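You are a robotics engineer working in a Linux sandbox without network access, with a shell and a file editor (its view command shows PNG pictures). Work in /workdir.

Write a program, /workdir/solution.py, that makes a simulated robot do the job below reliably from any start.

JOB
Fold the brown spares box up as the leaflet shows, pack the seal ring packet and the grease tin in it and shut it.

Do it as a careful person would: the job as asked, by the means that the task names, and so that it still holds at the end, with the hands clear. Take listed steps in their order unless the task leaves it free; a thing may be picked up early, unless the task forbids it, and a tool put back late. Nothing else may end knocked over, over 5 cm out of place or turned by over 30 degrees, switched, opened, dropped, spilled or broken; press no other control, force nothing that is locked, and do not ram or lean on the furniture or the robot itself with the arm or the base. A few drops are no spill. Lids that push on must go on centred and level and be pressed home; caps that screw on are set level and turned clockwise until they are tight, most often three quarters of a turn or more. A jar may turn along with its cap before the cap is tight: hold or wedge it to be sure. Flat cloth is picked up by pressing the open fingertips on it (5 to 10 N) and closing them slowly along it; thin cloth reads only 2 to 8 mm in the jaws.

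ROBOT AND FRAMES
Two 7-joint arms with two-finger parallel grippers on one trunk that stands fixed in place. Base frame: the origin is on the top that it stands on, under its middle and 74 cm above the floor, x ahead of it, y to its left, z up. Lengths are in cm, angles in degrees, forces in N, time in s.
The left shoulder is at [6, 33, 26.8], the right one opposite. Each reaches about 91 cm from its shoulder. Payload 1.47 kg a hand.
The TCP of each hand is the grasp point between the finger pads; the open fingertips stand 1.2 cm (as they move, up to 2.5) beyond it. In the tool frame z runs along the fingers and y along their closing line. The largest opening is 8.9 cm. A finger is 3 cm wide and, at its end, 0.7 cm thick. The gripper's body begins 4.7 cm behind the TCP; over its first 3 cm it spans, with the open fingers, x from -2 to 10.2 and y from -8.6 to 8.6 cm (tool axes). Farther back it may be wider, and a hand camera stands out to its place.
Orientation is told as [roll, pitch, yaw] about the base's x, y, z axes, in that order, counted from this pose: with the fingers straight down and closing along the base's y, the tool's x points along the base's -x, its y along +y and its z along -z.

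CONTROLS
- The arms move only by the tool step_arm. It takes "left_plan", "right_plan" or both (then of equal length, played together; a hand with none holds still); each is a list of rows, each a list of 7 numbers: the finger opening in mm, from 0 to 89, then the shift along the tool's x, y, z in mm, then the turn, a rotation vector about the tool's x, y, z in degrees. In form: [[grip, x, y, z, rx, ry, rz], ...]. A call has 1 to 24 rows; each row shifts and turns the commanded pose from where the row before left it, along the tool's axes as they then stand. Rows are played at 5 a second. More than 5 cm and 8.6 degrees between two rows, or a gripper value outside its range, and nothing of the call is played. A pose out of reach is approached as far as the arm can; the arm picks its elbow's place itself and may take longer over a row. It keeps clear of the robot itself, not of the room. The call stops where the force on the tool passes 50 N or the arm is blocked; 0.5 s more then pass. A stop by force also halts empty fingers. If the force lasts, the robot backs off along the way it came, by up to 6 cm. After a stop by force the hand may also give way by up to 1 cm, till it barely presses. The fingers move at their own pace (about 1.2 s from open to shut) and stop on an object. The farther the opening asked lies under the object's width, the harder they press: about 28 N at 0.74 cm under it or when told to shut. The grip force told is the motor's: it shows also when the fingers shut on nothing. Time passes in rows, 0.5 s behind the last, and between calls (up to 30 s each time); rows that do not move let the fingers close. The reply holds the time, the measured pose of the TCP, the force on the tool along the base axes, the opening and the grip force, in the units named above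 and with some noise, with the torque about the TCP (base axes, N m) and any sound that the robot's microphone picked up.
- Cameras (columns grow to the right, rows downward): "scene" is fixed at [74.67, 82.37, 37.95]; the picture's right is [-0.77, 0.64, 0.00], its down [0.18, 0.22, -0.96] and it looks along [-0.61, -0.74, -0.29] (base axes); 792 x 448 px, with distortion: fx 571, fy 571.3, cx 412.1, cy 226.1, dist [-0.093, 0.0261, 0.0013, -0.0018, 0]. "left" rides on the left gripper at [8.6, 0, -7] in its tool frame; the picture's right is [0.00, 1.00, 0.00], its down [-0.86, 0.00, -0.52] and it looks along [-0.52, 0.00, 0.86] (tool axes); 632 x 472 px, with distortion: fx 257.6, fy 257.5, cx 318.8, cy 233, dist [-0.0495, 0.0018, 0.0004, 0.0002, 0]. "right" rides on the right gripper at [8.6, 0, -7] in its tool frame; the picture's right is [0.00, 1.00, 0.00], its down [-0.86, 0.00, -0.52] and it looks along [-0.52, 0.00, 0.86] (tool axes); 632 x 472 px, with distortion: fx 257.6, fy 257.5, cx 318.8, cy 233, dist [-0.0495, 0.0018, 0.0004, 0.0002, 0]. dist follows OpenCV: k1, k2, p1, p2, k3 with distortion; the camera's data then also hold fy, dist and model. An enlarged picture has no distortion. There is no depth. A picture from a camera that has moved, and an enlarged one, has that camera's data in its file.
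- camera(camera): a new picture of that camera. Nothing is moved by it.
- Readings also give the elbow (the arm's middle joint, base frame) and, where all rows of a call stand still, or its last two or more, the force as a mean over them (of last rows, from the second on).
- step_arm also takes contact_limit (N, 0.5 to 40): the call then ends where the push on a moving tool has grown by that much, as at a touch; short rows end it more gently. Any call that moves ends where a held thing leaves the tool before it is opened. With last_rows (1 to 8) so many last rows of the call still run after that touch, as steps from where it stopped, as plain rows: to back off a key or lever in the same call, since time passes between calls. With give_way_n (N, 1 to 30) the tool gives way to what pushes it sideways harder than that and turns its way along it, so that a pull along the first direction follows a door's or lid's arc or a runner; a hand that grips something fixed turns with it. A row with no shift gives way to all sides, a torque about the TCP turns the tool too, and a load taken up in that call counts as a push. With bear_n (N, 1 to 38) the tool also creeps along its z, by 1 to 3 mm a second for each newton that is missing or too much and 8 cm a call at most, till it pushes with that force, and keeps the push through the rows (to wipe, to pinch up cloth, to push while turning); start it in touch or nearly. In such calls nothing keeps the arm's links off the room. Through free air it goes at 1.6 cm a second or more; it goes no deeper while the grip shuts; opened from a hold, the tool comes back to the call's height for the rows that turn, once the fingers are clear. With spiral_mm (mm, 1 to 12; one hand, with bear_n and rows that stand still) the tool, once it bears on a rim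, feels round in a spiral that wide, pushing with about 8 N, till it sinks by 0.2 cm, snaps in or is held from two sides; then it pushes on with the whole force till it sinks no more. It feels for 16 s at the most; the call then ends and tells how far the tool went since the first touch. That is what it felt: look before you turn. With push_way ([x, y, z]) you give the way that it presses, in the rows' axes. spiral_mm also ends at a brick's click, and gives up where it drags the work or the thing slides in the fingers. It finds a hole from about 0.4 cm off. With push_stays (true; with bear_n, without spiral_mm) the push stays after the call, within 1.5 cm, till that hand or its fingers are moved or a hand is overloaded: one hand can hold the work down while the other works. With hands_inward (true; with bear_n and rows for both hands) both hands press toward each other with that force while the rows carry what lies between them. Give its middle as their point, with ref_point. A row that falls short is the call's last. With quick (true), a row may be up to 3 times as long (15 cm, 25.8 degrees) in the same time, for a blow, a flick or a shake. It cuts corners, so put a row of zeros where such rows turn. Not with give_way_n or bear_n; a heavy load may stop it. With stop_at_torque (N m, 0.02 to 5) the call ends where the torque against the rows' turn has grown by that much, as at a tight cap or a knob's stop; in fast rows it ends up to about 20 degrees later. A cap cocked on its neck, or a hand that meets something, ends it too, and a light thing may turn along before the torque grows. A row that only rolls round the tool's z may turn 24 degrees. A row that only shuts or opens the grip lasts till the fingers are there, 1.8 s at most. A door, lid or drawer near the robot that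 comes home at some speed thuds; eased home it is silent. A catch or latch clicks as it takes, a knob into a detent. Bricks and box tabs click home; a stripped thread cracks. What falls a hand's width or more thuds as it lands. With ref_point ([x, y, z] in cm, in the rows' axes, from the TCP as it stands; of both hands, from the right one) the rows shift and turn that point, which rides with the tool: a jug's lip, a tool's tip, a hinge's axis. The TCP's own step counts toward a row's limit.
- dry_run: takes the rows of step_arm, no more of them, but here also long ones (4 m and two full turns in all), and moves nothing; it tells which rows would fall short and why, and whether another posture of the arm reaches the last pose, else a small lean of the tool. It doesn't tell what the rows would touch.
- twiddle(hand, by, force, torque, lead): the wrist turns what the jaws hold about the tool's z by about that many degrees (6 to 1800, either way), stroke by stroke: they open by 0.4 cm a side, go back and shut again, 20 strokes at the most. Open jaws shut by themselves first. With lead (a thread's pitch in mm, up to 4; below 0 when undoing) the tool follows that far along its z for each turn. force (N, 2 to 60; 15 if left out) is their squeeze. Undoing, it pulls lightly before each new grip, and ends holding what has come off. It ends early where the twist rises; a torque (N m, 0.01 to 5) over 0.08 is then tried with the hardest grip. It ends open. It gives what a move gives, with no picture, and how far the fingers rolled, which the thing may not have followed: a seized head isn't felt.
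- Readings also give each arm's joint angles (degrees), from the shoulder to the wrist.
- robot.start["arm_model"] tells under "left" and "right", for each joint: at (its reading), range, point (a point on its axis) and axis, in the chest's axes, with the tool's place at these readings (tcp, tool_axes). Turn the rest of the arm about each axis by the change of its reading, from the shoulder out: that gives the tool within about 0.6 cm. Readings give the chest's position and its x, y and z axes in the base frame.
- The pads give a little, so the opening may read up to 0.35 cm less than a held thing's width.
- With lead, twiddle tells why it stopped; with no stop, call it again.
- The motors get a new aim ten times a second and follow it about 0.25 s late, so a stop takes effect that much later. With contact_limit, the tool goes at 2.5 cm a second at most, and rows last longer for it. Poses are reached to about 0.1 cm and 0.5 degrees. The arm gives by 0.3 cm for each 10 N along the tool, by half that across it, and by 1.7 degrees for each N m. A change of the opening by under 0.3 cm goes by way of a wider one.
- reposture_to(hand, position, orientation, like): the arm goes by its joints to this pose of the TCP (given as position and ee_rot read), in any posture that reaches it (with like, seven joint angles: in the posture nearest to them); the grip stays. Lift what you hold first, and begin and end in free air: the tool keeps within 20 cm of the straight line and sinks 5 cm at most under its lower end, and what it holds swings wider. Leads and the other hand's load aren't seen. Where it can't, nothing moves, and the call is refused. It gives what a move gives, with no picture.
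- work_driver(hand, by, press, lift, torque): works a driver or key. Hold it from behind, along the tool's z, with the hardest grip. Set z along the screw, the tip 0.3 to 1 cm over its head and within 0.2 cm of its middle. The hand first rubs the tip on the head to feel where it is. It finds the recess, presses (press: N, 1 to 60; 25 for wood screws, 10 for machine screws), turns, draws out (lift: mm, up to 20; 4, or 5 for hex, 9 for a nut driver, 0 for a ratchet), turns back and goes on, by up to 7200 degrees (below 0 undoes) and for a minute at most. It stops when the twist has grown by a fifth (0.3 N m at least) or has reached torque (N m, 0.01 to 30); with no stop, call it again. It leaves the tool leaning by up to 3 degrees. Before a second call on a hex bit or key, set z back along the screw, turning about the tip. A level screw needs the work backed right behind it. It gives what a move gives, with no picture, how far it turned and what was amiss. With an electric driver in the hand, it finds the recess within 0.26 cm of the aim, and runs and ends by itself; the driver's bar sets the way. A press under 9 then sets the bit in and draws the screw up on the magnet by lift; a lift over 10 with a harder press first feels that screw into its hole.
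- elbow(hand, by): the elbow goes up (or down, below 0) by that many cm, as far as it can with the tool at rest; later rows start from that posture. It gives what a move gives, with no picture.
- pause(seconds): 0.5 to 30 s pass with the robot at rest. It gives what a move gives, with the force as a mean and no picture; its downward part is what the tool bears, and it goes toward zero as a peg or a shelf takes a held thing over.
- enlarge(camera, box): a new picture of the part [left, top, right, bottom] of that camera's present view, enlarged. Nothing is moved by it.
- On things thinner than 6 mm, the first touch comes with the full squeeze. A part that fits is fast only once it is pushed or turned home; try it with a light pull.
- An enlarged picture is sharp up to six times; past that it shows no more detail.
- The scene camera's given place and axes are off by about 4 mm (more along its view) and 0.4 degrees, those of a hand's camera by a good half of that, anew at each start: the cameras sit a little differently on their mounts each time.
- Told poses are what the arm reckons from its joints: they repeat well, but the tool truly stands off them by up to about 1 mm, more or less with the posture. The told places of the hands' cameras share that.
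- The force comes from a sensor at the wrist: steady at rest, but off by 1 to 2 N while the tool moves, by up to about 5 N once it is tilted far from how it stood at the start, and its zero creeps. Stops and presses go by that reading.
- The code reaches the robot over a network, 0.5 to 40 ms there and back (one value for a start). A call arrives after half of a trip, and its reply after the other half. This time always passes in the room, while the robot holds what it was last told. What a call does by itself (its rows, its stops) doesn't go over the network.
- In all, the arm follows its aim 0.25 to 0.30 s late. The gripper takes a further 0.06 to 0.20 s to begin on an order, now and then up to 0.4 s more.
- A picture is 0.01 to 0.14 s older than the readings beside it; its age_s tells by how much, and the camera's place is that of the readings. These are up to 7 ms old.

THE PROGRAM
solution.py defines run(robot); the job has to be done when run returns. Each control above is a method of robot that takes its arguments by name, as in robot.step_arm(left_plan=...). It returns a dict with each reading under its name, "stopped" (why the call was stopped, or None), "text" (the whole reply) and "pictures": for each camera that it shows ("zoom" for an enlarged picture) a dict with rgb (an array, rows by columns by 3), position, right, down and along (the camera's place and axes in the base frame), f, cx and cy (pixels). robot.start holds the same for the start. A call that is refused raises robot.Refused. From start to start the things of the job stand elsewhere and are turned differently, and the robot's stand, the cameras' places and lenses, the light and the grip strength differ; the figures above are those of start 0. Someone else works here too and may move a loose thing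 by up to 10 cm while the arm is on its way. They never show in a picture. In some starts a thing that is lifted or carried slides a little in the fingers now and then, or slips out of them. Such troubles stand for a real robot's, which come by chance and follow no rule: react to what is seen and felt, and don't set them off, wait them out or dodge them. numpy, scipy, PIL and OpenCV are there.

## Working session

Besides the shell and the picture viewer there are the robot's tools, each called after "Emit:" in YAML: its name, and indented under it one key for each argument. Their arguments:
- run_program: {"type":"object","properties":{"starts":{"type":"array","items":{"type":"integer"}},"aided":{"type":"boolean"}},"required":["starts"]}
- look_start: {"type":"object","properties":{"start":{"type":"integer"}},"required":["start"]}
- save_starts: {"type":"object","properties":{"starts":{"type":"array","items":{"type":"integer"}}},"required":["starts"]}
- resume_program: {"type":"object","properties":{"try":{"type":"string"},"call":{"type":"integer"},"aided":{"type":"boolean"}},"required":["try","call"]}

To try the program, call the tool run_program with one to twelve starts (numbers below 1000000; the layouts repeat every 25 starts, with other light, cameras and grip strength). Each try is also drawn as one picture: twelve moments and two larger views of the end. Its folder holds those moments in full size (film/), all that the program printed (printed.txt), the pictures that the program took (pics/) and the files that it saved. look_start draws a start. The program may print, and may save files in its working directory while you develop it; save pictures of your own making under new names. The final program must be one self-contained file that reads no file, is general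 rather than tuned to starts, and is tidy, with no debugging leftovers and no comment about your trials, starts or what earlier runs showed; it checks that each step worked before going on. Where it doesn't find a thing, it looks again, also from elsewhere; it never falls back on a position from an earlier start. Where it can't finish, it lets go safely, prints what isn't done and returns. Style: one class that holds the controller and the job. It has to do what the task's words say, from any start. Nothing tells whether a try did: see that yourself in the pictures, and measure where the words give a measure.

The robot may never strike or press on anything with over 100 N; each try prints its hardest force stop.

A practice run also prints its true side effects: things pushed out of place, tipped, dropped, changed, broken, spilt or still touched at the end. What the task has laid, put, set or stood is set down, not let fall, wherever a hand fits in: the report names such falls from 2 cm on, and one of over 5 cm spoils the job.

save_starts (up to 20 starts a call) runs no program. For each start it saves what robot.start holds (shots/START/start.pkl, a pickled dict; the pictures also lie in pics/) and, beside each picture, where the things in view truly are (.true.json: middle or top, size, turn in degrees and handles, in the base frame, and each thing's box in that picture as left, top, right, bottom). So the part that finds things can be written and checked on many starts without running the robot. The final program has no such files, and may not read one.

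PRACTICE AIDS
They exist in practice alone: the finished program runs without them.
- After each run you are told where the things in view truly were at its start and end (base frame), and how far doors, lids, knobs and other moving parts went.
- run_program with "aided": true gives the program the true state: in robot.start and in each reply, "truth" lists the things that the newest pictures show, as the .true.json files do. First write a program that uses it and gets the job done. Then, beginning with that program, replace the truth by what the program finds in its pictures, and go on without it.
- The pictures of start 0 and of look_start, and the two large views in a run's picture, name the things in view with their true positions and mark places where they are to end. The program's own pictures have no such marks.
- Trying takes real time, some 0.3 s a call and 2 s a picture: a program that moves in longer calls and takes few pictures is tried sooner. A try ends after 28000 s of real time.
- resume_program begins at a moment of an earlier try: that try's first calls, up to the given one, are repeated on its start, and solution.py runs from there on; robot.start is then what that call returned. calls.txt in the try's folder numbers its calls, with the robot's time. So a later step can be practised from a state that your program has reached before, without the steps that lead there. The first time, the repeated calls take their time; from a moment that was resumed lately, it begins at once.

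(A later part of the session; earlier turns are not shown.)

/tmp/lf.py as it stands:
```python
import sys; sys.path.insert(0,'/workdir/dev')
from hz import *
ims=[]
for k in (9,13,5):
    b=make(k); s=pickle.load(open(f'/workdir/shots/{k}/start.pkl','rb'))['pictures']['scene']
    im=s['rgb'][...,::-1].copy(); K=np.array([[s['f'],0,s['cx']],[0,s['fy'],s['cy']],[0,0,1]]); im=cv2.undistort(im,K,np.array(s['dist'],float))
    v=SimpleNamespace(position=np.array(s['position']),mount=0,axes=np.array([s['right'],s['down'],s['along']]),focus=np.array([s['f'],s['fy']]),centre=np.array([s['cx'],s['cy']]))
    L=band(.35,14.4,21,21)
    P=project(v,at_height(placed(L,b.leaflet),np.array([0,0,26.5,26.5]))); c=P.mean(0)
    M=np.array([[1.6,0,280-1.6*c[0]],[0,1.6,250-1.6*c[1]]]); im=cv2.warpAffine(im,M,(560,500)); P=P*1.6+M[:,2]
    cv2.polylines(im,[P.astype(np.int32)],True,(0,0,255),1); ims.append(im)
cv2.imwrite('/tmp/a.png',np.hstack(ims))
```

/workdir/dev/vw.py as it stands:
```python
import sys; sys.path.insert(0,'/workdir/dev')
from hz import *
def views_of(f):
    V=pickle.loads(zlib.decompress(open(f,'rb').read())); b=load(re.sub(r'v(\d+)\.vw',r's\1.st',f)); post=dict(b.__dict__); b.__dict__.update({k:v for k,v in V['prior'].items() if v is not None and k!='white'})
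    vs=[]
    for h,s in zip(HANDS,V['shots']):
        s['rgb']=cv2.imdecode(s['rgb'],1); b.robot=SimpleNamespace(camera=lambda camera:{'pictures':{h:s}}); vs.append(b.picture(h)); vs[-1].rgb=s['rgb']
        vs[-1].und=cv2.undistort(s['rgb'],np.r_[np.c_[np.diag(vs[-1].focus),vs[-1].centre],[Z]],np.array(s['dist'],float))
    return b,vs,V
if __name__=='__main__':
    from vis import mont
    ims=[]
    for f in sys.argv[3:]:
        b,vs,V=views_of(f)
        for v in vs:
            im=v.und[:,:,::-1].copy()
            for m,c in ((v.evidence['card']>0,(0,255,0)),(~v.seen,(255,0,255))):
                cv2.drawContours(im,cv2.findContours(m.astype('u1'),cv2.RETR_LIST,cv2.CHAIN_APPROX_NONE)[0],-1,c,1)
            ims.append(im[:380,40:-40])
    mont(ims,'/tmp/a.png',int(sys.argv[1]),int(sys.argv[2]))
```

```bash
cd /workdir; cat src/e_vis.py
```

```text
    # ---- Moving the leaflet ----

    def setback(self):
        """How the leaflet should be shifted and turned, if it leaves the blank no room and the table lets it go back."""
        if self.leaflet is None or sin(self.leaflet[2]) > 0 or self.is_shut():
            return 0 * X
        x, y = placed(points_on(LEAFLET_FOOT), self.leaflet).T
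        back = min(WORK_DEPTH + 8, GRID[self.table][:, 0].max() - LEAFLET_FOOT[:, 1].max() - 1.5) - self.leaflet[0]
        return np.array([max(back, 0), 0, 270 - self.leaflet[2]]) * ((x < WORK_DEPTH) & (abs(y) < 27)).any()

    def shift_leaflet(self, by):
        """Takes the leaflet's stand between both hands, and slides and turns it."""
        def beside(side, yaw, lean, out):
            tips = np.r_[placed(np.array([(out * side, 1.5)]), self.leaflet)[0], 2]
            return self.local(tool(tips, self.leaflet[2] + yaw, lean * side * along))

        def carried(pose, share):
            (p, R, opening), turning = self.world(pose), turn(Z, by[2] * share)
            return self.local(Pose(foot + by * (share, share, 0) + turning @ (p - foot), turning @ R, opening))

        foot, along = self.leaflet * (1, 1, 0), turn(Z, self.leaflet[2])[:, 0]
        parts = yield [[Way(-side * along, [beside(side, yaw, lean, 23.7), carried(beside(side, yaw, lean, 29.7), 1)])
                        for lean in (20, 30) for yaw in (-90, 90)] for side in (1, -1)]
        inward = {part.hand: part.style @ self.frame(self.place)[0] for part in parts}
        if self.leaflet_home is None:
            self.leaflet_home = self.leaflet
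        if not self.move({hand: [shifted(self.here(hand), 3 * way)] for hand, way in inward.items()}, .15, contact_limit=3):
            raise RuntimeError('the stand was not felt')
        self.nudge(inward, 4, 19, 1.2)
        self.move({hand: [carried(self.here(hand), k / 4) for k in range(1, 5)] for hand in HANDS}, contact_limit=10)
        self.leaflet = self.leaflet + by
        self.move({hand: [shifted(self.here(hand), -2.5 * way)] for hand, way in inward.items()}, 1)

    def out_of_the_way(self):
        """The nearest place of the shut box that leaves room to put the leaflet back."""
        if self.leaflet_home is None:
            return self.place
        places = self.place + sorted(product(range(-15, 1), range(-15, 16, 3), [0]), key=length)
        off_stand = distance_to(covered([placed(LEAFLET_FOOT, self.leaflet_home)]))
        room = off_stand[cells(self.lying(self.box_points(), places))].min(1)
        return places[np.minimum(room, self.card_off_posts(places)).clip(max=2).argmax()]

    def make_way(self):
        """Draws the shut box out of the leaflet's way."""
        place, poses = self.out_of_the_way(), [tool(Z * (RIM - .2), yaw) for yaw in range(0, 360, 90)]
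        yield from self.draw([Way(None, [pose, self.moved(pose, place)]) for pose in poses], 5)
        self.place = place

    # ---- Seeing ----

    def picture(self, hand):
        """A hand camera's view: per pixel, the evidence for card, table and each item, and none where the robot is."""
        shot = self.robot.camera(camera=hand)['pictures'][hand]
        view = SimpleNamespace(position=np.array(shot['position']), mount=self.mount[hand],
                               axes=np.array([shot['right'], shot['down'], shot['along']]),
                               focus=np.array([shot['f'], shot.get('fy', shot['f'])]),
                               centre=np.array([shot['cx'], shot['cy']]), seen=np.ones(shot['rgb'].shape[:2], bool))
        log = np.log(cv2.GaussianBlur(shot['rgb'].astype('f'), (0, 0), .8) + 4)
        log -= self.white.setdefault(hand, white_of(log))
        lens = np.r_[np.c_[np.diag(view.focus), view.centre], [Z]]
        red, green, blue = cv2.split(cv2.undistort(log, lens, np.array(shot.get('dist', np.zeros(5)), float)))
        warmth, greenness, window = red - blue, green - (red + blue) / 2, np.ones((7, 7))
        warm, cold = np.minimum(cv2.dilate(warmth, window), .48), cv2.erode(warmth, window)
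        card = np.clip((warmth - np.minimum((warm + cold) / 2, .31)) / np.maximum((warm - cold) / 2, .08), -1, 1)
        card[(warm < .34) | (green < -1.6) | (abs(greenness - .07) > .13)] = -1
        table = (abs(warmth + .39) < .2) & (abs(greenness) < .075) & (green > -1.6)
        greenish = (greenness > np.where(green > -1.6, .04, .2)) & (warmth < .15) & ~table
        tin = ndimage.binary_dilation(greenish & (greenness > .11), iterations=40, mask=greenish)  # its lid may glare
        coloured = table | tin | (card > 0) | (warm > .34) & (cold < -.2)
        view.seen[405:] = False
        view.seen = view.seen & (silhouette(view, self.robot_discs(view)) == 0) | coloured
        paper = ~coloured & (green > -.6)
        rays = at_height((np.indices(paper.shape[::-1]).T - view.centre) / view.focus, 1) @ view.axes
        steep = rays[..., 2] < -sin(33) * length(rays)  # seen at a slant, thin things look as broad as the packet
        evidence = {'card': card, 'table': table * 2. - 1, 'grease tin': tin * 2. - 1,
                    'seal ring packet': (paper - 1. * coloured) * steep, 'leaflet': paper - 1. * table}
        view.evidence = {kind: (values * view.seen).astype('f') for kind, values in evidence.items()}
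        return self.without_leaflet(view)

    def robot_discs(self, view):
        """The outlines of the robot's balls and feet as a camera sees them."""
        discs = [slab(ring(FLANGE + .5, 16) + self.arm[hand].foot, 1.5) for hand in HANDS]
        for *centre, radius in np.concatenate([POLE_BALLS] + [self.body(hand, radii=RADII) for hand in HANDS]):
            ray, radius = centre - view.position, radius + .7
            if length(ray) > radius + 1 and ray @ view.axes[2] > .25 * length(ray):
                across = np.linalg.svd(ray[None])[2][1:]
                discs.append(centre + ring(radius / np.sqrt(1 - (radius / length(ray)) ** 2), 12) @ across)
        return discs

    def without_leaflet(self, view):
        """The view without the misleading evidence of the leaflet's paper and drawings."""
        if self.leaflet is not None:
            board = silhouette(view, [at_height(placed(LEAFLET, self.leaflet), LEAFLET[:, 1] * LEAFLET_SLOPE)]) > 0
            patches, _ = ndimage.label(view.evidence['card'] > 0)
            view.evidence['card'][board & ~np.isin(patches, patches[~board])] = -1
            view.evidence['seal ring packet'][board] = view.evidence['table'][board] = 0
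        return view

    def follow_leaflet(self, views):
        """Finds the leaflet anew if its paper no longer meets the table where it did. Returns the views without it."""
        if self.leaflet is not None:
            paper, points = from_above(views, 'leaflet', 0) * self.table, points_on(band(-2.6, 2.6, 24.6, 24.6))
            expected = np.where((points[:, 1] > 0) & (abs(points[:, 0]) < 21), 1, -1)
            shifts = np.array(list(product(range(-11, 12), range(-11, 12), range(-12, 13, 2))))
            agreement = np.minimum(paper[cells(placed(points, self.leaflet + shifts))] * expected, .05).sum(1)
            self.leaflet = self.leaflet + shifts[(agreement - abs(shifts) @ (.7, .7, .5) - 8 * shifts.any(1)).argmax()]
        return [self.without_leaflet(view) for view in views]

    def look(self, yaws=(0, 180), places=(-7, 22), height=29, pitch=15):
        """Brings both hand cameras over the box, or over places along it, and returns their views."""
        out = max(0, 21 - self.place[0])
        self.engage([[Way(yaw, [tool(np.array([out + u - 6.5 * cos(yaw), v, height]), yaw, (-pitch * cos(yaw), 0), 89)])
                      for u in offsets for yaw in yaws] for v, offsets in zip(places, ((-2, 3, 8), (3, 8)))])
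        return [self.picture(hand) for hand in HANDS]

    def box_solids(self, place, angles):
        frames, (axes, origin) = panel_frames(angles), self.frame(place)
        return [(slab(panel.outline, CARD) @ frames[name][0].T + frames[name][1]) @ axes.T + origin
                for name, panel in PANELS.items()]

    def fit_box(self, views, creases):
        """The box's place, its lean and the angles of the named creases that fit the views best.

        What the views don't show stays as it is expected."""
        creases = dict.fromkeys(SEESAW * ('back wall' in self.creased) + creases)
        start = np.r_[self.place, [self.angle[name] for name in creases]]
        steps, least = np.r_[1, 1, 2, np.full(len(creases), 8)], [-60 * name.endswith(' ear') for name in creases]

        def state(values):
            return values[:3], {**self.angle, **dict(zip(creases, np.clip(values[3:], least, 130)))}

        def score(values):
            return support(views, 'card', self.box_solids(*state(values))) - 15 * abs((values - start) / steps).sum()

        values = np.r_[climb(lambda first: score(np.r_[first, start[3:]]), start[:3], steps[:3], 1), start[3:]]
        span = min(2, len(creases))
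        for k in range(len(creases) - span + 1):
            values = max([values] + [np.r_[values[:3 + k], angles, values[3 + k + span:]] for angles in
                                     product(*(range(low, 105, 15) for low in least[k:k + span]))], key=score)
        return state(climb(score, values, steps, 4))

    def share_of(self, views, kind):
        """The share of the box's expected outline in which `kind` is seen."""
        solids = self.box_solids(self.place, self.angle)
        inside = np.concatenate([view.evidence[kind][silhouette(view, solids) > 0] for view in views])
        return inside.clip(0).sum() / (abs(inside).sum() + 300)

    def survey(self):
        """Finds the blank, the table and the leaflet; the blank seen from two sides shows how the cameras sit."""
        for height in (34, 42):
            views = self.look((180,), (-20, 20), height, 35) + self.look((0,), (-20, 20), height)
            outlines = [panel.outline for panel in PANELS.values()]
            share, place = best_match(from_above(views, 'card', CARD), outlines, [], range(-90, 270, 5))
            if share > .6:
                break
        else:
            raise RuntimeError('no flat box blank is in sight')

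        def score(values):
            self.mount['left'][:], self.mount['right'][:] = values[3:6], values[6:]
            solids = self.box_solids(values[:3], self.angle)
            return support(views, 'card', solids) - 100 * (values[3:] ** 2).sum()

        values = climb(score, np.r_[place, np.zeros(6)], np.r_[.4, .4, 1, np.full(6, .2)], 3)
        score(values)
        self.place, self.mirror = values[:3], np.sign(cos(values[2]))
        blank = covered(self.box_solids(self.place, self.angle))
        bare = from_above(views, 'table', 0)
        table = ndimage.binary_opening(bare > 0, iterations=3)
        patches, _ = ndimage.label(table | ndimage.binary_dilation(blank, iterations=4))
        top = GRID[table & (patches == patches[cells(self.place)])]
        self.table = ((GRID >= top.min(0)) & (GRID <= top.max(0))).all(-1)
        paper = np.where(ndimage.binary_dilation(blank), -1, -bare) * self.table
        share, place = best_match(paper, [band(0, 3, 21, 21)], [band(-2, 3, 26, 26)], range(0, 360, 2))
        self.leaflet = place if share > .25 else None
        self.find_items(self.follow_leaflet(views))
        items = covered([placed(ITEMS[name] * 1.6, place) for name, place in self.items.items() if place is not None])
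        things, _ = ndimage.label(~(table | ndimage.binary_dilation(blank, iterations=3) | items))
        self.bare = (things == 0) | (np.bincount(things.ravel())[things] < 20)
        y = GRID[..., 1]
        beside = self.table.any(1, keepdims=True) & (abs(y) > 40)
        ends = self.table & ((y < min(top[:, 1].min() + 13, -50)) | (y > max(top[:, 1].max() - 13, 50)))
        taken = ~self.bare & ((from_above(views, 'table', 0) < 0) & beside | ends)
        on_table, off_table = (ndimage.binary_dilation(ndimage.binary_erosion(taken & part, iterations=7), iterations=17,
                                                       mask=~self.bare) for part in (self.table, ~self.table))
        self.clutter = np.where(on_table, 34, 15 * off_table)

    def inspect(self, creases):
        """Measures where the box and the items are, how the box leans and how far the named creases are folded."""
        for height in (29, 40, 34):
            self.retreat()
            with suppress(RuntimeError, self.robot.Refused):
                views = self.follow_leaflet(self.look(height=height))
                self.place, self.angle = self.fit_box(views, creases)
                if self.share_of(views, 'card') > .86:
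                    return self.find_items(views)
        raise RuntimeError('the box is not in sight')

    def find_item(self, views, name):
        """The item's place in these views, or None."""
        outline = ITEMS[name]
        turns = range(0, 180, 10) if len(outline) == 4 else [0]
        evidence = from_above(views, name, ITEM_HEIGHT) * self.table
        share, place = best_match(evidence, [outline], [outline * 1.4], turns)
        if share < .6:
            return None
        return climb(lambda at: support(views, name, [slab(placed(outline, at), ITEM_HEIGHT)]), place, (.4, .4, 4), 3)

    def find_items(self, views):
        """Notes where the items are seen. One that may be hidden keeps its place, unless bare table is seen there."""
        for view, name in product(views, ITEMS):
            hidden = silhouette(view, self.box_solids(self.place, self.angle)[1:]) > 0
            view.evidence[name][hidden & (view.evidence[name] < 0)] = 0
        for name, before in self.items.items():
            place = self.find_item(views, name)
            if place is not None:
                self.items[name] = place
                self.packed.discard(name)
                if self.locked and abs(self.in_box_frame(place)[:2]).max() < 7:
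                    self.packed.add(name)
            elif before is not None and name not in self.packed:
                if from_above(views, 'table', 0)[covered([placed(ITEMS[name], before)])].mean() > .4:
                    self.items[name] = None

    def undisturbed(self, step, tolerance):
        """Whether a glance shows the box, and the item to be taken, where they were; if not, they are found anew."""
        views, before = [self.picture(hand) for hand in HANDS], self.items.get(step.item)
        if self.share_of(views, 'table') > tolerance:
            self.inspect(step.creases)
            return False
        if not step.item:
            return True
        self.find_items(views)
        return not step.done() and self.items[step.item] is not None and length((self.items[step.item] - before)[:2]) < .7
```

```bash
cd /workdir; cat src/g_pack.py; cat src/c_mov.py
```

```text
    # ---- Packing ----

    def in_box_frame(self, place):
        axes, origin = self.frame(self.place)
        return np.r_[(place[:2] - origin[:2]) @ axes[:2, :2], heading(turn(Z, place[2])[:, 0] @ axes)]

    def in_base_frame(self, place):
        axes, origin = self.frame(self.place)
        return np.r_[axes[:2, :2] @ place[:2] + origin[:2], heading(axes @ turn(Z, place[2])[:, 0])]

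    def free_spots(self, name):
        """The places in the tray that keep an item clear of the other one and of where the wings and the flap go in."""
        spots = [np.r_[placed(np.array([(7.2 - ITEMS[name].max(), aside)]), (0, 0, yaw))[0], yaw]
                 for yaw in (0, 90, 180, 270) for aside in (2, -2)]
        others = [placed(points_on(ITEMS[other]), self.in_box_frame(self.items[other])) for other in self.packed - {name}]
        gaps = [min([1.1] + [length(placed(ITEMS[name], spot)[:, None] - other).min() for other in others])
                for spot in spots]
        return [spot for spot, between_them in zip(spots, gaps) if between_them > max(gaps) - .2]

    def leeway(self, name, taken):
        """A map of how far an item would keep off these cells, the other item and all that isn't bare table."""
        others = [placed(ITEMS[other], place) for other, place in self.items.items() if other != name and place is not None]
        return distance_to(taken | covered(others) | ~self.table | ~self.bare) - ITEMS[name].max()

    def off_tall(self):
        """A map of the distance to the robot and to all else that is taller than the box."""
        return np.minimum(self.off_posts(GRID), distance_to(self.heights(ITEMS) > RIM))

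    def cramped(self, name, room):
        """Whether an item is hemmed in, or lies too near to where the robot stands to be taken with so much room."""
        off_posts = self.off_posts(placed(points_on(ITEMS[name]), self.items[name])).min()
        return room < -1 or off_posts < (10 if room < ENOUGH else 4)

    def draw_out(self, name):
        """Draws an item out into the open under the fingertips, since the open hand can't get round it where it lies."""
        at, start = self.items[name][:2], self.in_box_frame(self.items[name])
        ends = at + ring(7, 16)
        merit = (np.minimum(self.off_tall(), 14) + np.minimum(GRID[..., 0], 22) / 2
                 + 1.5 * np.minimum(self.leeway(name, self.swept(self.place)), 4))[cells(ends)]
        merit[~self.table[cells(ends[:, None] + ring(4, 4))].all(1)] = -99
        if name in self.packed:
            ends = np.array([self.in_base_frame(spot)[:2] for spot in self.free_spots(name)])
            merit = -length(ends - at)
        away = self.in_box_frame(np.r_[at, heading(min(at - self.posts()[:, :2], key=length))])[2]
        top, ways = placed(ITEMS[name] * (1 - 1.3 / ITEMS[name].max(0)), start), []
        for k in np.argsort(-merit)[:min(3, sum(merit > merit.max() - 2))]:
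            pull = (self.in_box_frame(np.r_[ends[k], 0]) - start) * (1, 1, 0)
            for (facing, share), lean, yaw in product(((heading(pull), 0), (away, 1)), (15, 30, 42), (90, -90)):
                outward = turn(Z, facing)[:2, 0]
                tips = np.r_[start[:2] + (top[(top @ outward).argmax()] - start[:2]) * share, ITEM_HEIGHT]
                pose = standing(tool(tips, facing + yaw, lean * outward))
                ways.append(Way(None, [pose, shifted(pose, pull)]))
        return self.draw(self.off_card(ways, 2), 6)

    def draw(self, ways, newtons):
        """Presses the fingertips on something and draws it along."""
        part, _ = yield [ways, self.idle()]
        self.press(part.hand, part.path[0], newtons)
        self.move({part.hand: [shifted(self.here(part.hand), part.path[1].p - part.path[0].p)]}, contact_limit=12)

    def carry(self, name, spots):
        """Takes an item by its width and sets it down on one of the places that spots() gives."""
        def pose(place, yaw, lean, z, opening):
            grasp = tool(np.r_[place[:2] + (cos(yaw), sin(yaw)) * np.array(lean / 50), z], yaw,
                         (-lean * cos(yaw), -lean * sin(yaw)), ITEM_WIDTH)
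            return shifted(grasp, Z * 1.5 * abs(sin(lean)))._replace(g=opening)

        x, y, _ = self.items[name]
        start, front, ways = self.in_box_frame(self.items[name]), self.in_box_frame(np.array([max(x, 21), y, 0])), []
        for lean, yaw in product((0, 15, -15, 30, 42), start[2] + np.arange(0, 360, 180 if len(ITEMS[name]) == 4 else 45)):
            ends = [(spot, spot[2] + flip) for spot in spots() for flip in (0, 180) if lean * cos(flip) >= 0]
            ends.sort(key=lambda end: -cos(end[1] - yaw))
            for k in sorted(np.unique([spot[:2] for spot, _ in ends], True, axis=0)[1])[:4]:
                spot, end = ends[k]
                ways.append(Way(spot, [pose(start, yaw, lean, .3, 76), pose(start, yaw, lean, RIM + 2.5, ITEM_WIDTH),
                                       pose(front, yaw, lean, RIM + 2.5, ITEM_WIDTH),
                                       pose(spot, end, lean, RIM + 2.5, ITEM_WIDTH), pose(spot, end, lean, .6, ITEM_WIDTH)]))
        part, _ = yield [self.off_card(ways, 1), self.idle()]
        hand, (*way, end) = part.hand, [pose._replace(g=0) for pose in part.path[1:]]
        self.move({hand: part.path[:1]}, .3)
        if abs(self.grip(hand, 0) - ITEM_WIDTH) > 7:
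            self.lay_flat(hand)
            raise RuntimeError('the grasp failed')
        self.carrier, self.items[name] = hand, None
        self.packed.discard(name)
        self.slipped.add(name)
        self.move({hand: way}, 2.5)
        self.items[name] = self.in_base_frame(part.style)
        if self.move({hand: [shifted(end, Z * .5)]}, contact_limit=5):
            print(f'The {name} touched something on its way down.')
        else:
            self.zero[hand] = np.array(self.reading[f'{hand}_contact_force'])
            self.move({hand: [shifted(end, Z * -.5)]}, .1, contact_limit=3)
        self.carrier = None
        self.slipped.discard(name)
        self.grip(hand, ITEM_WIDTH + 12)

    def lay_flat(self, hand):
        """If the fingers have shut on an item that stands on edge, tips it over toward where there is room."""
        if abs(self.measured(hand).g - 10 * ITEM_HEIGHT) < 5:
            self.grip(hand, 30)
            top = shifted(self.here(hand), Z * (3.5 - tips_of(self.here(hand))[2]))
            end = max((shifted(top, top.R[:, 1] * way) for way in (6, -6)),
                      key=lambda pose: (self.over_table(pose), length(self.raised_points() - tips_of(pose)).min()))
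            self.move({hand: [top, end]}, contact_limit=6)

    def search(self, name):
        """Looks along the table till the item is found."""
        for x, y, pitch in (24, 18, 25), (24, 40, 20), (20, 50, 30), (27, 22, -10):
            if self.items[name] is None:
                self.engage([[Way(None, [self.local(tool(np.array([x, side, 30]), yaw, (pitch, 0), 89))])
                              for yaw in (0, 180)] for side in (y, -y)])
                self.find_items([self.picture(hand) for hand in HANDS])
        if self.items[name] is None:
            raise RuntimeError('it is nowhere to be seen')

    # ---- Moving the box ----

    def home(self):
        """The place of the box that suits both arms best."""
        return np.array([24.5, -6 * self.mirror, 90 - 90 * self.mirror])

    def moved(self, pose, place):
        """A pose as it would stand if it went along with the box to another place."""
        (axes, origin), (new_axes, new_origin) = self.frame(self.place), self.frame(place)
        return Pose((new_axes @ pose.p + new_origin - origin) @ axes, axes.T @ new_axes @ pose.R, pose.g)

    def drag(self, place):
        """Drags the flat blank some way toward a place under both hands, which slip on it a little."""
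        ends = np.array([(0, -3), (0, 25)])
        share = min(1, 12 / length(placed(ends, place) - placed(ends, self.place)).max())
        place, roles = self.place + (place - self.place) * share, []
        for out, rows in (-1, (-5, -14)), (1, (22, 8)):
            poses = [tool(np.array([u, v, CARD]), yaw)
                     for u, v, yaw in product((0, 4, -4, 7, -7, 11), rows, (out * 90, 0, 180))]
            paths = [[pose, shifted(pose, 1.25 * (self.moved(pose, place).p - pose.p))] for pose in poses]
            roles.append([Way(None, path) for path in paths if all(map(self.over_table, path))])
        parts = yield roles
        self.move({part.hand: [shifted(part.path[0], Z * .1)] for part in parts})
        self.move({part.hand: [self.here(part.hand)] * 6 + [shifted(part.path[1], Z * .1)] for part in parts}, .8, bear_n=7)
        self.place = place

    def slide(self, place):
        """Takes the box by a side wall and slides it to a place."""
        ways = [Way(None, [astride, *(self.moved(astride, at) for at in np.linspace(self.place, place, 4))])
                for astride, _ in self.pinches(SIDES, (3, 0, 5.5, -3, -5.5), [0])]
        part, _ = yield [ways, self.idle()]
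        self.pinch(part)
        self.move({part.hand: [pose._replace(g=0) for pose in part.path[2:]]}, 1.2)
        self.grip(part.hand, part.path[0].g)
        inside = {name: self.in_box_frame(self.items[name]) for name in self.packed}
        self.place = place
        self.items.update({name: self.in_base_frame(spot) for name, spot in inside.items()})

    def lying(self, points, places):
        """Points of the box frame in the base frame, with the box at a place or at each of many."""
        return at_height(placed(points * (self.mirror, 1, 1), places), points[:, 2])

    def card_off_posts(self, places, creases=()):
        """How far the raised card keeps off where the robot stands, with the box at these places."""
        (x, y), angle = np.moveaxis(self.posts()[:, :2] - places[..., None, :2], -1, 0), places[..., 2:]
        posts = np.stack([(x * cos(angle) + y * sin(angle)) * self.mirror, y * cos(angle) - x * sin(angle)], -1)
        return (KDTree(self.raised_points(creases)[:, :2]).query(posts)[0] - self.posts()[:, 2]).min(-1)

    def well_placed(self, places, creases, margin=0):
        """Whether at these places the box stands firmly on the table and is free to be folded."""
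        free = self.card_off_posts(places, creases) > .4 + margin
        firm = self.table[cells(places[..., None, :2] + ring(5.5 + margin, 4))].all(-1)
        return free & firm

    def swept(self, place):
        """The map cells that the box passes over on its way to a place."""
        return covered(self.lying(self.box_points(), np.linspace(self.place, place, 5)))

    def clear_of(self, swept, name):
        at = self.items[name]
        return at is None or name in self.packed or distance_to(swept)[cells(placed(ITEMS[name], at))].min() > 1.2

    def likely_places(self, step):
        """The places that the box can be brought to, where it is well placed and the hands alone would have room."""
        def hand_fits(pose):
            balls = self.lying(hand_balls(pose.g) @ pose.R.T + pose.p, places)
            room = (free_around(field, balls) - RADII[HAND]).min(1), gap(balls, RADII[HAND], fixed[:, :3], fixed[:, 3])
            return (np.minimum(*room) > ENOUGH) | (pose.p[2] > 30)

        height, card = self.heights(ITEMS), at_height(rim_of(self.box_points()), 0)
        field, off_things = distance_field(height), distance_to((height > 0) & (self.off_posts(GRID) > 0))
        fixed = np.concatenate([POLE_BALLS[:8]] + [self.body(hand)[:3] for hand in HANDS])
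        places = np.array(list(product(np.arange(11, 36, .75), range(-45, 46, 3), self.home()[2] + np.arange(-42, 43, 6))))
        places = places[self.well_placed(places, step.creases, .7)]
        tight = min(.5, self.card_off_posts(self.place))
        for share in 1, .8, .6, .4, .2:
            on_the_way = self.place + (places - self.place) * share
            places = places[(self.card_off_posts(on_the_way) > tight) &
                            (off_things[cells(self.lying(card, on_the_way))].min(1) >= share)]
        for ways in filter(None, next(step.action())):
            places = places[np.any([np.all(list(map(hand_fits, way.path)), 0) for way in ways], 0)]
        return places

    def better_place(self, step, room):
        """A place of the box where the arms have clearly more room for a step than here, or None."""
        here, best, places = self.place, (room + .5, None), self.likely_places(step)
        cost = abs(places - self.home()) @ (.5, .3, .08) + abs(places - here) @ (.1, .1, .02)
        card = self.lying(self.box_points()[::7], places)
        for name, at in self.items.items():
            if at is not None and name not in self.packed:
                cost += 1.5 * (length(card - at * (1, 1, 0)).min(1) < ITEMS[name].max() + 3)
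        for _ in places[:16]:
            place = places[cost.argmin()]
            aside = [name for name in ITEMS if name in self.packed or not self.clear_of(self.swept(place), name)]
            self.place = place
            self.map_room(aside)
            room, self.place = self.prepare(step.action())[0], here
            cost += np.interp(abs(places - place) @ (.5, .3, .1), (0, .1, 2), (99, min(3, AMPLE - room), 0))
            if room > best[0]:
                best = room, place
            if room > 2 * ENOUGH:
                break
        self.map_room()
        return best[1]

    def parking(self, name, swept):
        """Places on the bare table where an item is handy, and well out of the box's way."""
        merit = (12 * self.leeway(name, swept).clip(max=2.5) + 4 * (self.off_tall() - ITEMS[name].max()).clip(max=7.5)
                 + distance_to(swept).clip(max=15) / 2 - length(GRID - self.items[name][:2]) / 25
                 - abs(GRID[..., 0] - 30).clip(14) / 4 - length(GRID).clip(52) / 3)
        spots, least = [], merit.max() - 6
        while len(spots) < 4 and merit.max() > least:
            spots.append(GRID.reshape(-1, 2)[merit.argmax()])
            merit -= np.interp(length(GRID - spots[-1]), (8, 40), (6, 0))
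        return [self.in_box_frame(np.r_[spot, yaw]) for spot in spots for yaw in (0, 90, 180, 270)]

    def move_box(self, place):
        """Clears the items out of the way and brings the box to a place."""
        swept = self.swept(place)
        steps = [Step(f'set the {name} aside', partial(self.clear_of, swept, name),
                      partial(self.carry, name, partial(self.parking, name, swept)), item=name)
                 for name in sorted(ITEMS, key=lambda name: self.items[name] is not None and self.cramped(name, 0))]
        action = partial(self.slide if self.folded(SIDES, 33) else self.drag, place)
        self.work(steps + [Step('move the box', lambda: (abs(self.place - place) < (.9, 1.2, 3)).all(), action)], 10)


class BoxPacker:
    """The controller and the job."""

    def __init__(self, robot):
        self.robot, self.reading = robot, robot.start
        self.random = np.random.default_rng(0)
        self.arm = {hand: arm_model(robot.start, hand) for hand in HANDS}
        self.aim = {hand: self.measured(hand) for hand in HANDS}
        self.zero = {hand: np.zeros(3) for hand in HANDS}   # the force read in free air
        self.mount = {hand: np.zeros(3) for hand in HANDS}  # how far a camera sits off its told place
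        self.white = {}                                     # each camera's colour cast
        self.place, self.mirror = np.zeros(3), 1            # of the box: x, y, turn; -1 if the lid lies to the right
        self.angle = dict.fromkeys(PANELS, 0.)
        self.creased = set()                                # the panels whose creases have been set
        self.squared = self.locked = False
        self.clicks = 0
        self.items, self.packed = dict.fromkeys(ITEMS), set()
        self.carrier = None                                 # the hand that has taken an item
        self.slipped = set()                                # the items that were lifted and not set down
        self.leaflet = self.leaflet_home = None             # where it stands, and where it stood if it was set back
        self.table = np.ones(GRID.shape[:2], bool)
        self.bare = self.table.copy()                       # where nothing lies that isn't part of the job
        self.clutter = 34 * self.table                      # how tall the things around may be
        self.room = self.airspace = None
        self.tried = []                                     # where the hands have begun the present step so far

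    # ---- Frames and readings ----

    def frame(self, place):
        return turn(Z, place[2]) * (self.mirror, 1, 1), np.r_[place[:2], 0]

    def world(self, pose):
        axes, origin = self.frame(self.place)
        return Pose(axes @ pose.p + origin, axes @ pose.R * (1, self.mirror, 1), pose.g)

    def local(self, pose):
        axes, origin = self.frame(self.place)
        return Pose((pose.p - origin) @ axes, axes.T @ pose.R * (1, self.mirror, 1), pose.g)

    def measured(self, hand):
        R = Rotation.from_euler('xyz', self.reading[f'{hand}_ee_rot'], degrees=True).as_matrix() @ DOWN
        return Pose(np.array(self.reading[f'{hand}_position']), R, np.clip(10 * self.reading[f'{hand}_opening'], 0, 89))

    def here(self, hand):
        return self.local(self.aim[hand])

    def force(self, hand):
        return (self.reading[f'{hand}_contact_force'] - self.zero[hand]) @ self.frame(self.place)[0]

    def posture(self, hand):
        return np.array([self.reading[f'{hand}_joint angles']])

    def body(self, hand, posture=None, radii=BERTHS):
        """An arm's balls: (x, y, z, radius)."""
        posture = self.posture(hand) if posture is None else posture
        return np.c_[arm_balls(self.arm[hand], posture, self.aim[hand].g)[0], radii]

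    def laden(self):
        """Whether a hand has an item by its width."""
        return self.carrier and abs(self.measured(self.carrier).g - ITEM_WIDTH) < 7

    def take_bearings(self):
        """Counts further moves from where the hands really are."""
        self.aim = {hand: self.measured(hand)._replace(g=self.aim[hand].g) for hand in HANDS}

    # ---- Moving ----

    def play(self, rows, **options):
        """Plays up to 24 rows of poses in the base frame. Returns why the call was stopped, or None."""
        plans = {f'{hand}_plan': [] for hand in rows[0]}
        for row in rows:
            for hand, pose in row.items():
                before, self.aim[hand] = self.aim[hand], pose
                twist = Rotation.from_matrix(before.R.T @ pose.R).as_rotvec(degrees=True)
                plans[f'{hand}_plan'].append(np.r_[pose.g, 10 * (pose.p - before.p) @ before.R, twist].tolist())
        self.reading = self.robot.step_arm(**plans, **options)
        self.clicks += sum(line.count('click') for line in self.reading['text'].splitlines() if 'heard' in line)
        if self.reading['stopped']:
            self.take_bearings()
        return self.reading['stopped']

    def move(self, paths, pace=4.5, jolted=False, **options):
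        """Moves the hands in step through their poses, `pace` cm a row. Returns whether a touch ended the move.

        If a jolt on the hand that holds the work down stops the move, that hand presses again and it goes on, once."""
        rows = [self.aim]
        holding = {hand: [self.here(hand)] for hand in HANDS if hand not in paths and self.force(hand)[2] > 8}
        for k in range(max(map(len, paths.values()))):
            legs = {hand: (rows[-1][hand], self.world(path[min(k, len(path) - 1)])) for hand, path in paths.items()}
            count = max(rows_needed(*leg, pace, 8) for leg in legs.values())
            rows += [dict(zip(legs, poses)) for poses in zip(*(between(*leg, count) for leg in legs.values()))]
        for first in range(1, len(rows), 24):
            stop = self.play(rows[first:first + 24], **options) or ''
            jolt = not jolted and 'its limit' in stop and any(hand in stop for hand in holding)
            if jolt or 'held thing' in stop and (self.laden() or not self.carrier):
                if holding:
                    self.move(holding, .3)
                rest = rows[min(first + int(re.search(r'\d+', stop)[0]), len(rows) - 1):]
                return self.move({hand: [self.local(row[hand]) for row in rest] for hand in paths}, pace, jolted or jolt,
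                                 **options)
            if stop and 'contact_limit' in options and 'held thing' not in stop:
                return True
            if stop:
                raise RuntimeError(stop)
            if any(length(self.measured(hand).p - self.aim[hand].p) > 1 + length(self.force(hand)) / 10 for hand in paths):
                raise RuntimeError('an arm fell short')
        return False

    def grip(self, hand, opening):
        """Opens or shuts the fingers and returns the opening that they reach."""
        self.move({hand: [self.here(hand)._replace(g=opening)]})
        return self.measured(hand).g

    def wait(self, seconds):
        self.reading = self.robot.pause(seconds=seconds)

    def descend(self, parts, step):
        """Feels the way down to just above the first poses. Returns whether it was clear; if not, it looks again."""
        self.take_bearings()
        touched = self.move({part.hand: [shifted(part.path[0], Z * .6)] for part in parts}, contact_limit=6)
        self.take_bearings()
        self.zero = {hand: np.array(self.reading[f'{hand}_contact_force']) for hand in HANDS}
        if touched:
            self.inspect(step.creases)
        return not touched

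    def nudge(self, ways, newtons, stiffness, most):
        """Steps hands along their ways till they push with this force, or have gone `most`. Returns how far they went."""
        went = 0
        for _ in range(6):
            missing = newtons + np.mean([self.force(hand) @ way for hand, way in ways.items()])
            if abs(missing) < 1 or went >= most:
                break
            step = min(missing / stiffness, most - went)
            self.move({hand: [shifted(self.here(hand), way * step)] for hand, way in ways.items()}, .3)
            went += step
        return went

    def press(self, hand, pose, newtons):
        """Sets the fingertips down at a pose and presses straight down there."""
        self.move({hand: [shifted(pose, Z * -.1)]}, .3)
        for _ in range(5):
            excess = self.force(hand) - Z * newtons
            if abs(excess).max() < 1.8:
                break
            if self.here(hand).p[2] < pose.p[2] - 1.2:
                raise RuntimeError('there is nothing firm under the fingers')
            self.move({hand: [shifted(self.here(hand), excess * (.02, .02, .025))]}, .3)

    def retreat(self):
        """Sets down what is carried, lets go of what is pinched and lifts the hands into free air."""
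        if self.laden():
            with suppress(RuntimeError, self.robot.Refused):
                pose = self.here(self.carrier)
                self.move({self.carrier: [shifted(pose, -Z * tips_of(pose))]}, contact_limit=3)
        self.carrier = None
        self.map_room()
        for _ in range(2):
            self.take_bearings()
            with suppress(RuntimeError, self.robot.Refused):
                for hand in HANDS:
                    if self.measured(hand).g > self.aim[hand].g + 1.5:
                        self.grip(hand, min(89, self.measured(hand).g + 22))
                tops = {hand: self.local(self.hover(self.aim[hand])) for hand in HANDS}
                if any(tops[hand].p[2] > self.aim[hand].p[2] + .5 for hand in HANDS):
                    self.move({hand: [tops[hand]] for hand in HANDS}, 2)
                return
```

```bash
cd /workdir; cat runs/089_start161/printed.txt; ls runs/089_start161; head -80 runs/089_start161/calls.txt | cut -c1-160; cat dev/pc; cat dev/lf.py | head -60
```

```text
Trying to set the leaflet back: the stand was not felt.
Trying to set the leaflet back: the stand was not felt.
Trying to set the leaflet back: the stand was not felt.
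Trying to set the leaflet back: the stand was not felt.
Trying to set the leaflet back: the stand was not felt.
Trying to set the leaflet back: the stand was not felt.
Trying to roll the front wall over: an arm fell short.
The box is folded, packed and shut.
calls.txt
film
film.png
pics
printed.txt
solution.py
1 1.6 s step_arm
2 3.6 s reposture_to
3 4.9 s reposture_to
4 5.6 s reposture_to
5 6.6 s reposture_to
6 6.6 s camera
7 6.7 s camera
8 9.3 s reposture_to
9 11.9 s reposture_to
10 14.4 s reposture_to
11 16.2 s reposture_to
12 17.6 s reposture_to
13 20.7 s reposture_to
14 22.8 s reposture_to
15 22.8 s camera
16 22.9 s camera
17 31.6 s step_arm
18 33.3 s reposture_to
19 35.9 s reposture_to
20 38.8 s reposture_to
21 40.1 s reposture_to
22 42.4 s reposture_to
23 44.4 s reposture_to
24 45.6 s reposture_to
25 45.6 s camera
26 45.6 s camera
27 49.2 s step_arm
28 49.2 s camera
29 49.2 s camera
30 50.0 s step_arm
31 55.1 s step_arm
32 56.6 s step_arm
33 58.6 s step_arm
34 60.8 s reposture_to
35 63.1 s reposture_to
36 65.1 s reposture_to
37 67.7 s reposture_to
38 67.7 s camera
39 67.7 s camera
40 71.2 s step_arm
41 74.0 s reposture_to
42 75.2 s reposture_to
43 76.8 s reposture_to
44 78.3 s reposture_to
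45 80.1 s reposture_to
46 80.1 s camera
47 80.2 s camera
48 83.7 s step_arm
49 83.7 s camera
50 83.7 s camera
51 84.6 s step_arm
52 87.9 s step_arm
53 89.5 s step_arm
54 91.5 s step_arm
55 93.4 s reposture_to
56 95.2 s reposture_to
57 96.8 s reposture_to
58 98.0 s reposture_to
59 100.0 s reposture_to
60 100.0 s camera
61 100.1 s camera
62 103.2 s step_arm
63 105.9 s reposture_to
64 106.6 s reposture_to
65 109.1 s reposture_to
66 111.5 s reposture_to
67 113.8 s reposture_to
68 115.0 s reposture_to
69 115.0 s camera
70 115.0 s camera
71 118.6 s step_arm
72 118.6 s camera
73 118.6 s camera
74 120.1 s step_arm
75 122.7 s step_arm
76 124.3 s step_arm
77 126.3 s step_arm
78 127.9 s reposture_to
79 130.7 s reposture_to
80 132.1 s reposture_to
#!/usr/bin/env python3
# dev/pc run cols width call...  -> /tmp/a.png of the pictures taken by those calls
import sys,glob,re; sys.path.insert(0,'/workdir/dev'); from vis import mont
d=glob.glob('/workdir/runs/'+sys.argv[1]+'*')[0]
calls=[int(l.split()[0]) for l in open(d+'/calls.txt') if l.split()[-1]=='camera']
pics=sorted(glob.glob(d+'/pics/*.png'),key=lambda f:int(re.findall(r'(\d+)_[a-z]+\.png',f)[0]))
m=dict(zip(calls[::-1],pics[::-1])); mont([m[int(c)] for c in sys.argv[4:]],'/tmp/a.png',int(sys.argv[2]),int(sys.argv[3]))
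import sys; sys.path.insert(0,'/workdir/dev')
from vw import *
for r in sys.argv[1:]:
    fs=sorted(glob.glob(f'{r}/v*.vw'),key=lambda f:int(re.findall(r'v(\d+)\.vw',f)[0])); L=None; out=[]; t=0
    for f in fs:
        b,vs,V=views_of(f)
        if b.leaflet is None: continue
        if L is None: out.append(str(b.leaflet))
        L=b.leaflet=b.leaflet if L is None else L
        t=time.time(); b.follow_leaflet(vs); t=time.time()-t
        if (b.leaflet!=L).any():
            T=b.truth.get('leaflet'); true=np.r_[placed(np.array([[0,-9.6]]),np.r_[T['centre'][:2],T['yaw']])[0],T['yaw']%360] if T else np.nan
            out.append('%s%s err%s'%(f.split('/')[-1][1:-3],b.leaflet-L,b.leaflet-true))
        L=b.leaflet
    print(r[5:],*out,'%.2fs'%t,flush=True)
```

```bash
cd /workdir; grep camera runs/089_start161/calls.txt | head -60 | awk '{printf $1" "}'; dev/pc 089_start161 4 480 6 7 15 16 25 26 28 29 38 39 49 50
```

```text
6 7 15 16 25 26 28 29 38 39 46 47 49 50 60 61 69 70 72 73 82 83 89 90 92 93 111 112 116 117 119 120 129 130 135 136 138 139 152 153 157 158 160 161 171 172 180 181 183 184 204 205 212 213 215 216 232 233 239 240 
```

View /tmp/a.png

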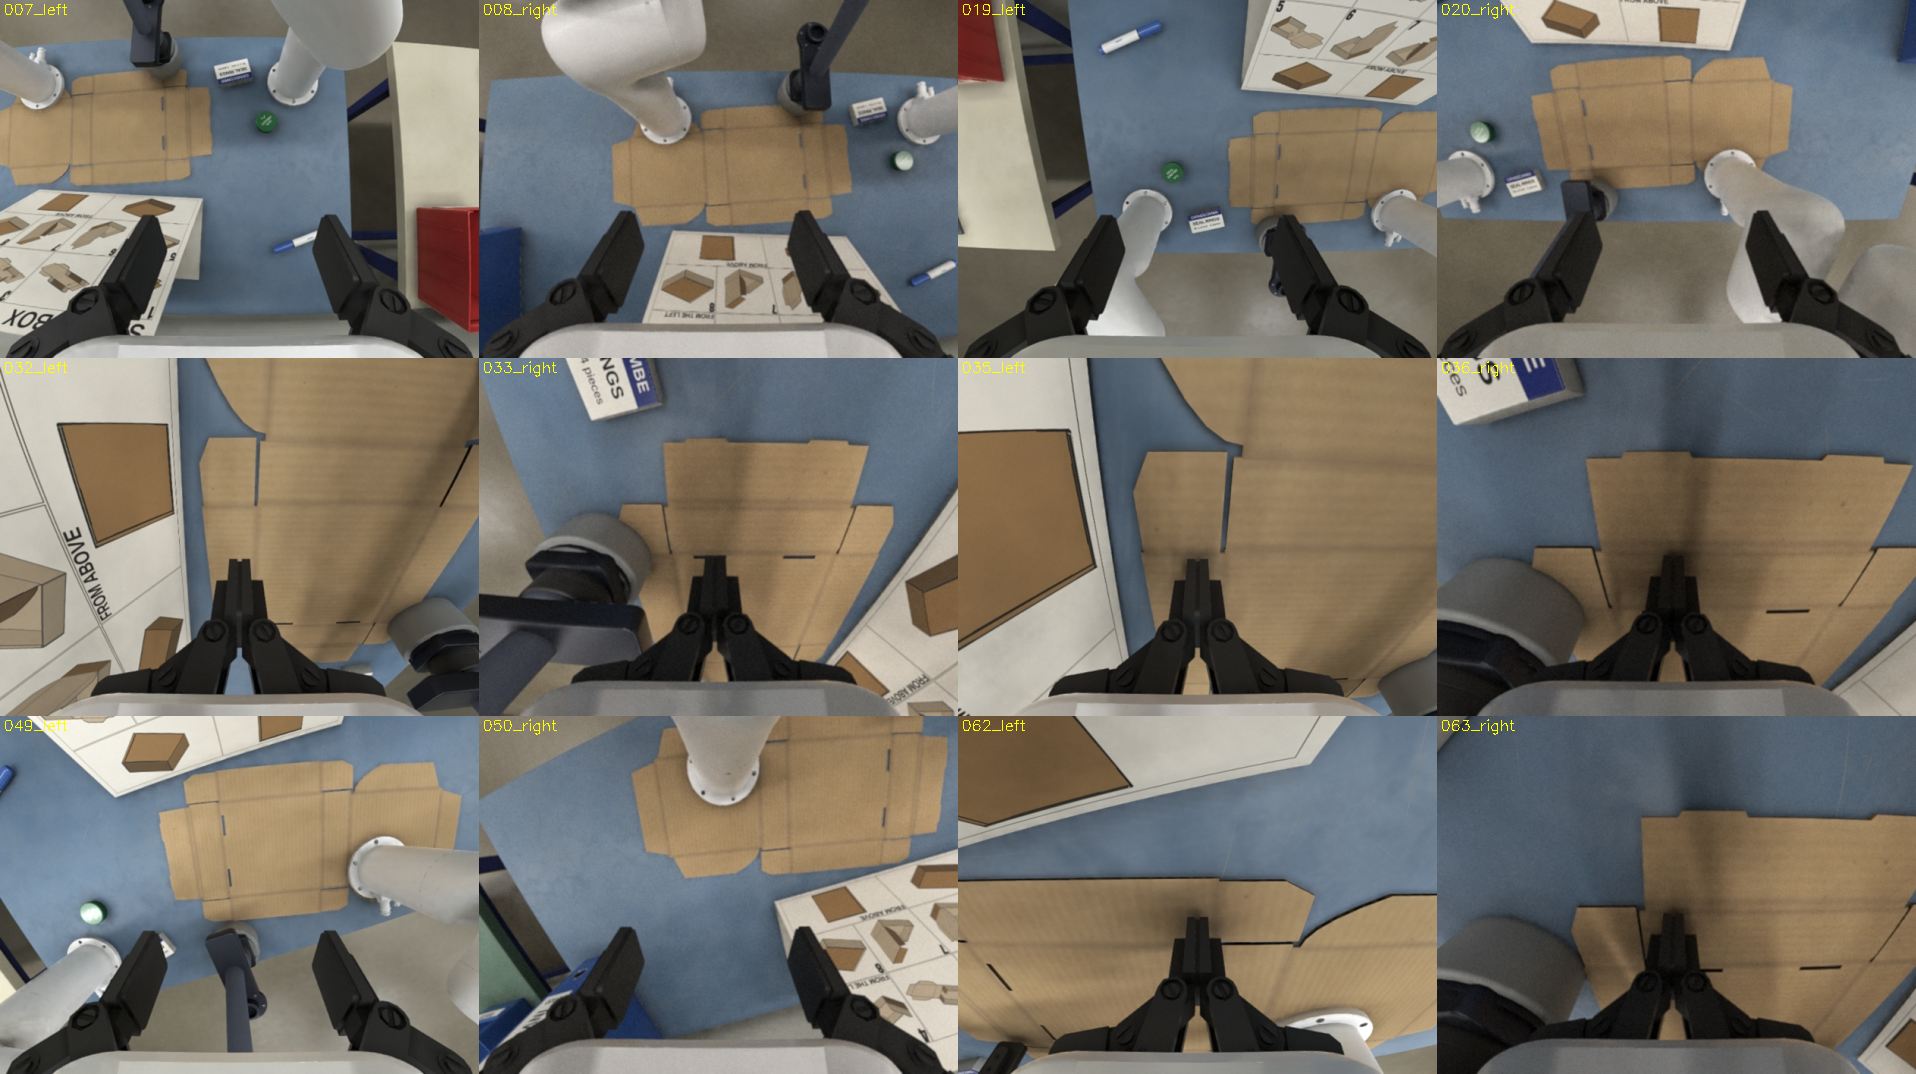

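```bash
cd /workdir; grep camera runs/089_start161/calls.txt | awk 'NR%2==1{printf $1"("$2") "}'; ls runs/089_start161/film
```

```text
6(6.6) 15(22.8) 25(45.6) 28(49.2) 38(67.7) 46(80.1) 49(83.7) 60(100.0) 69(115.0) 72(118.6) 82(134.4) 89(145.9) 92(149.5) 111(198.2) 116(213.0) 119(215.8) 129(229.4) 135(238.9) 138(242.2) 152(265.6) 157(271.0) 160(274.2) 171(292.1) 180(309.1) 183(312.3) 204(346.0) 212(359.6) 215(362.8) 232(394.0) 239(418.1) 242(421.2) 254(439.1) 263(454.8) 266(457.9) 284(489.6) 289(499.3) 292(502.4) 302(516.3) 307(526.6) 310(529.8) 329(556.0) 334(568.1) 337(571.2) 347(583.4) 355(597.9) 358(601.0) 376(629.9) 383(656.4) 386(659.5) 396(671.1) 403(682.0) 406(685.1) 424(713.4) 433(727.4) 436(730.1) 446(749.0) 453(760.7) 456(763.5) 467(786.8) 476(801.6) 479(804.4) 489(822.7) 496(832.0) 499(834.7) 510(856.4) 520(871.8) 523(874.5) 535(899.2) 546(918.5) 549(921.3) 558(939.4) 568(964.3) 571(967.4) 588(995.9) 597(1009.5) 600(1013.1) 625(1053.9) 632(1065.9) 635(1069.5) 666(1111.3) 675(1122.8) 678(1126.0) 698(1146.5) 705(1159.8) 708(1163.0) 719(1176.8) 727(1190.0) 730(1193.2) 765(1242.7) 772(1263.0) 775(1269.8) 786(1285.7) 791(1294.7) 794(1301.9) 815(1352.1) 820(1371.8) 823(1380.2) 835(1396.6) 846(1414.5) 849(1420.9) 866(1451.0) 873(1464.7) 876(1472.3) 886(1487.1) 895(1503.0) 898(1511.8) 915(1544.5) 921(1558.2) 924(1566.6) 942(1599.4) 949(1609.7) 952(1613.1) 961(1627.3) 967(1639.4) 970(1645.2) 982(1667.1) 989(1682.3) 992(1685.6) 1006(1710.9) 1011(1723.2) 1014(1730.0) 1024(1742.5) 1032(1756.7) 1035(1760.3) 1045(1775.8) 1053(1789.1) 1056(1792.7) 1091(1882.4) 1096(1890.3) 1099(1897.1) 1112(1917.1) 1123(1935.8) 1126(1939.4) 1141(1967.7) 00_0s.png
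01_50s.png
02_100s.png
03_186s.png
04_292s.png
05_458s.png
06_685s.png
07_844s.png
08_1041s.png
09_1352s.png
10_1665s.png
11_1968s.png
```

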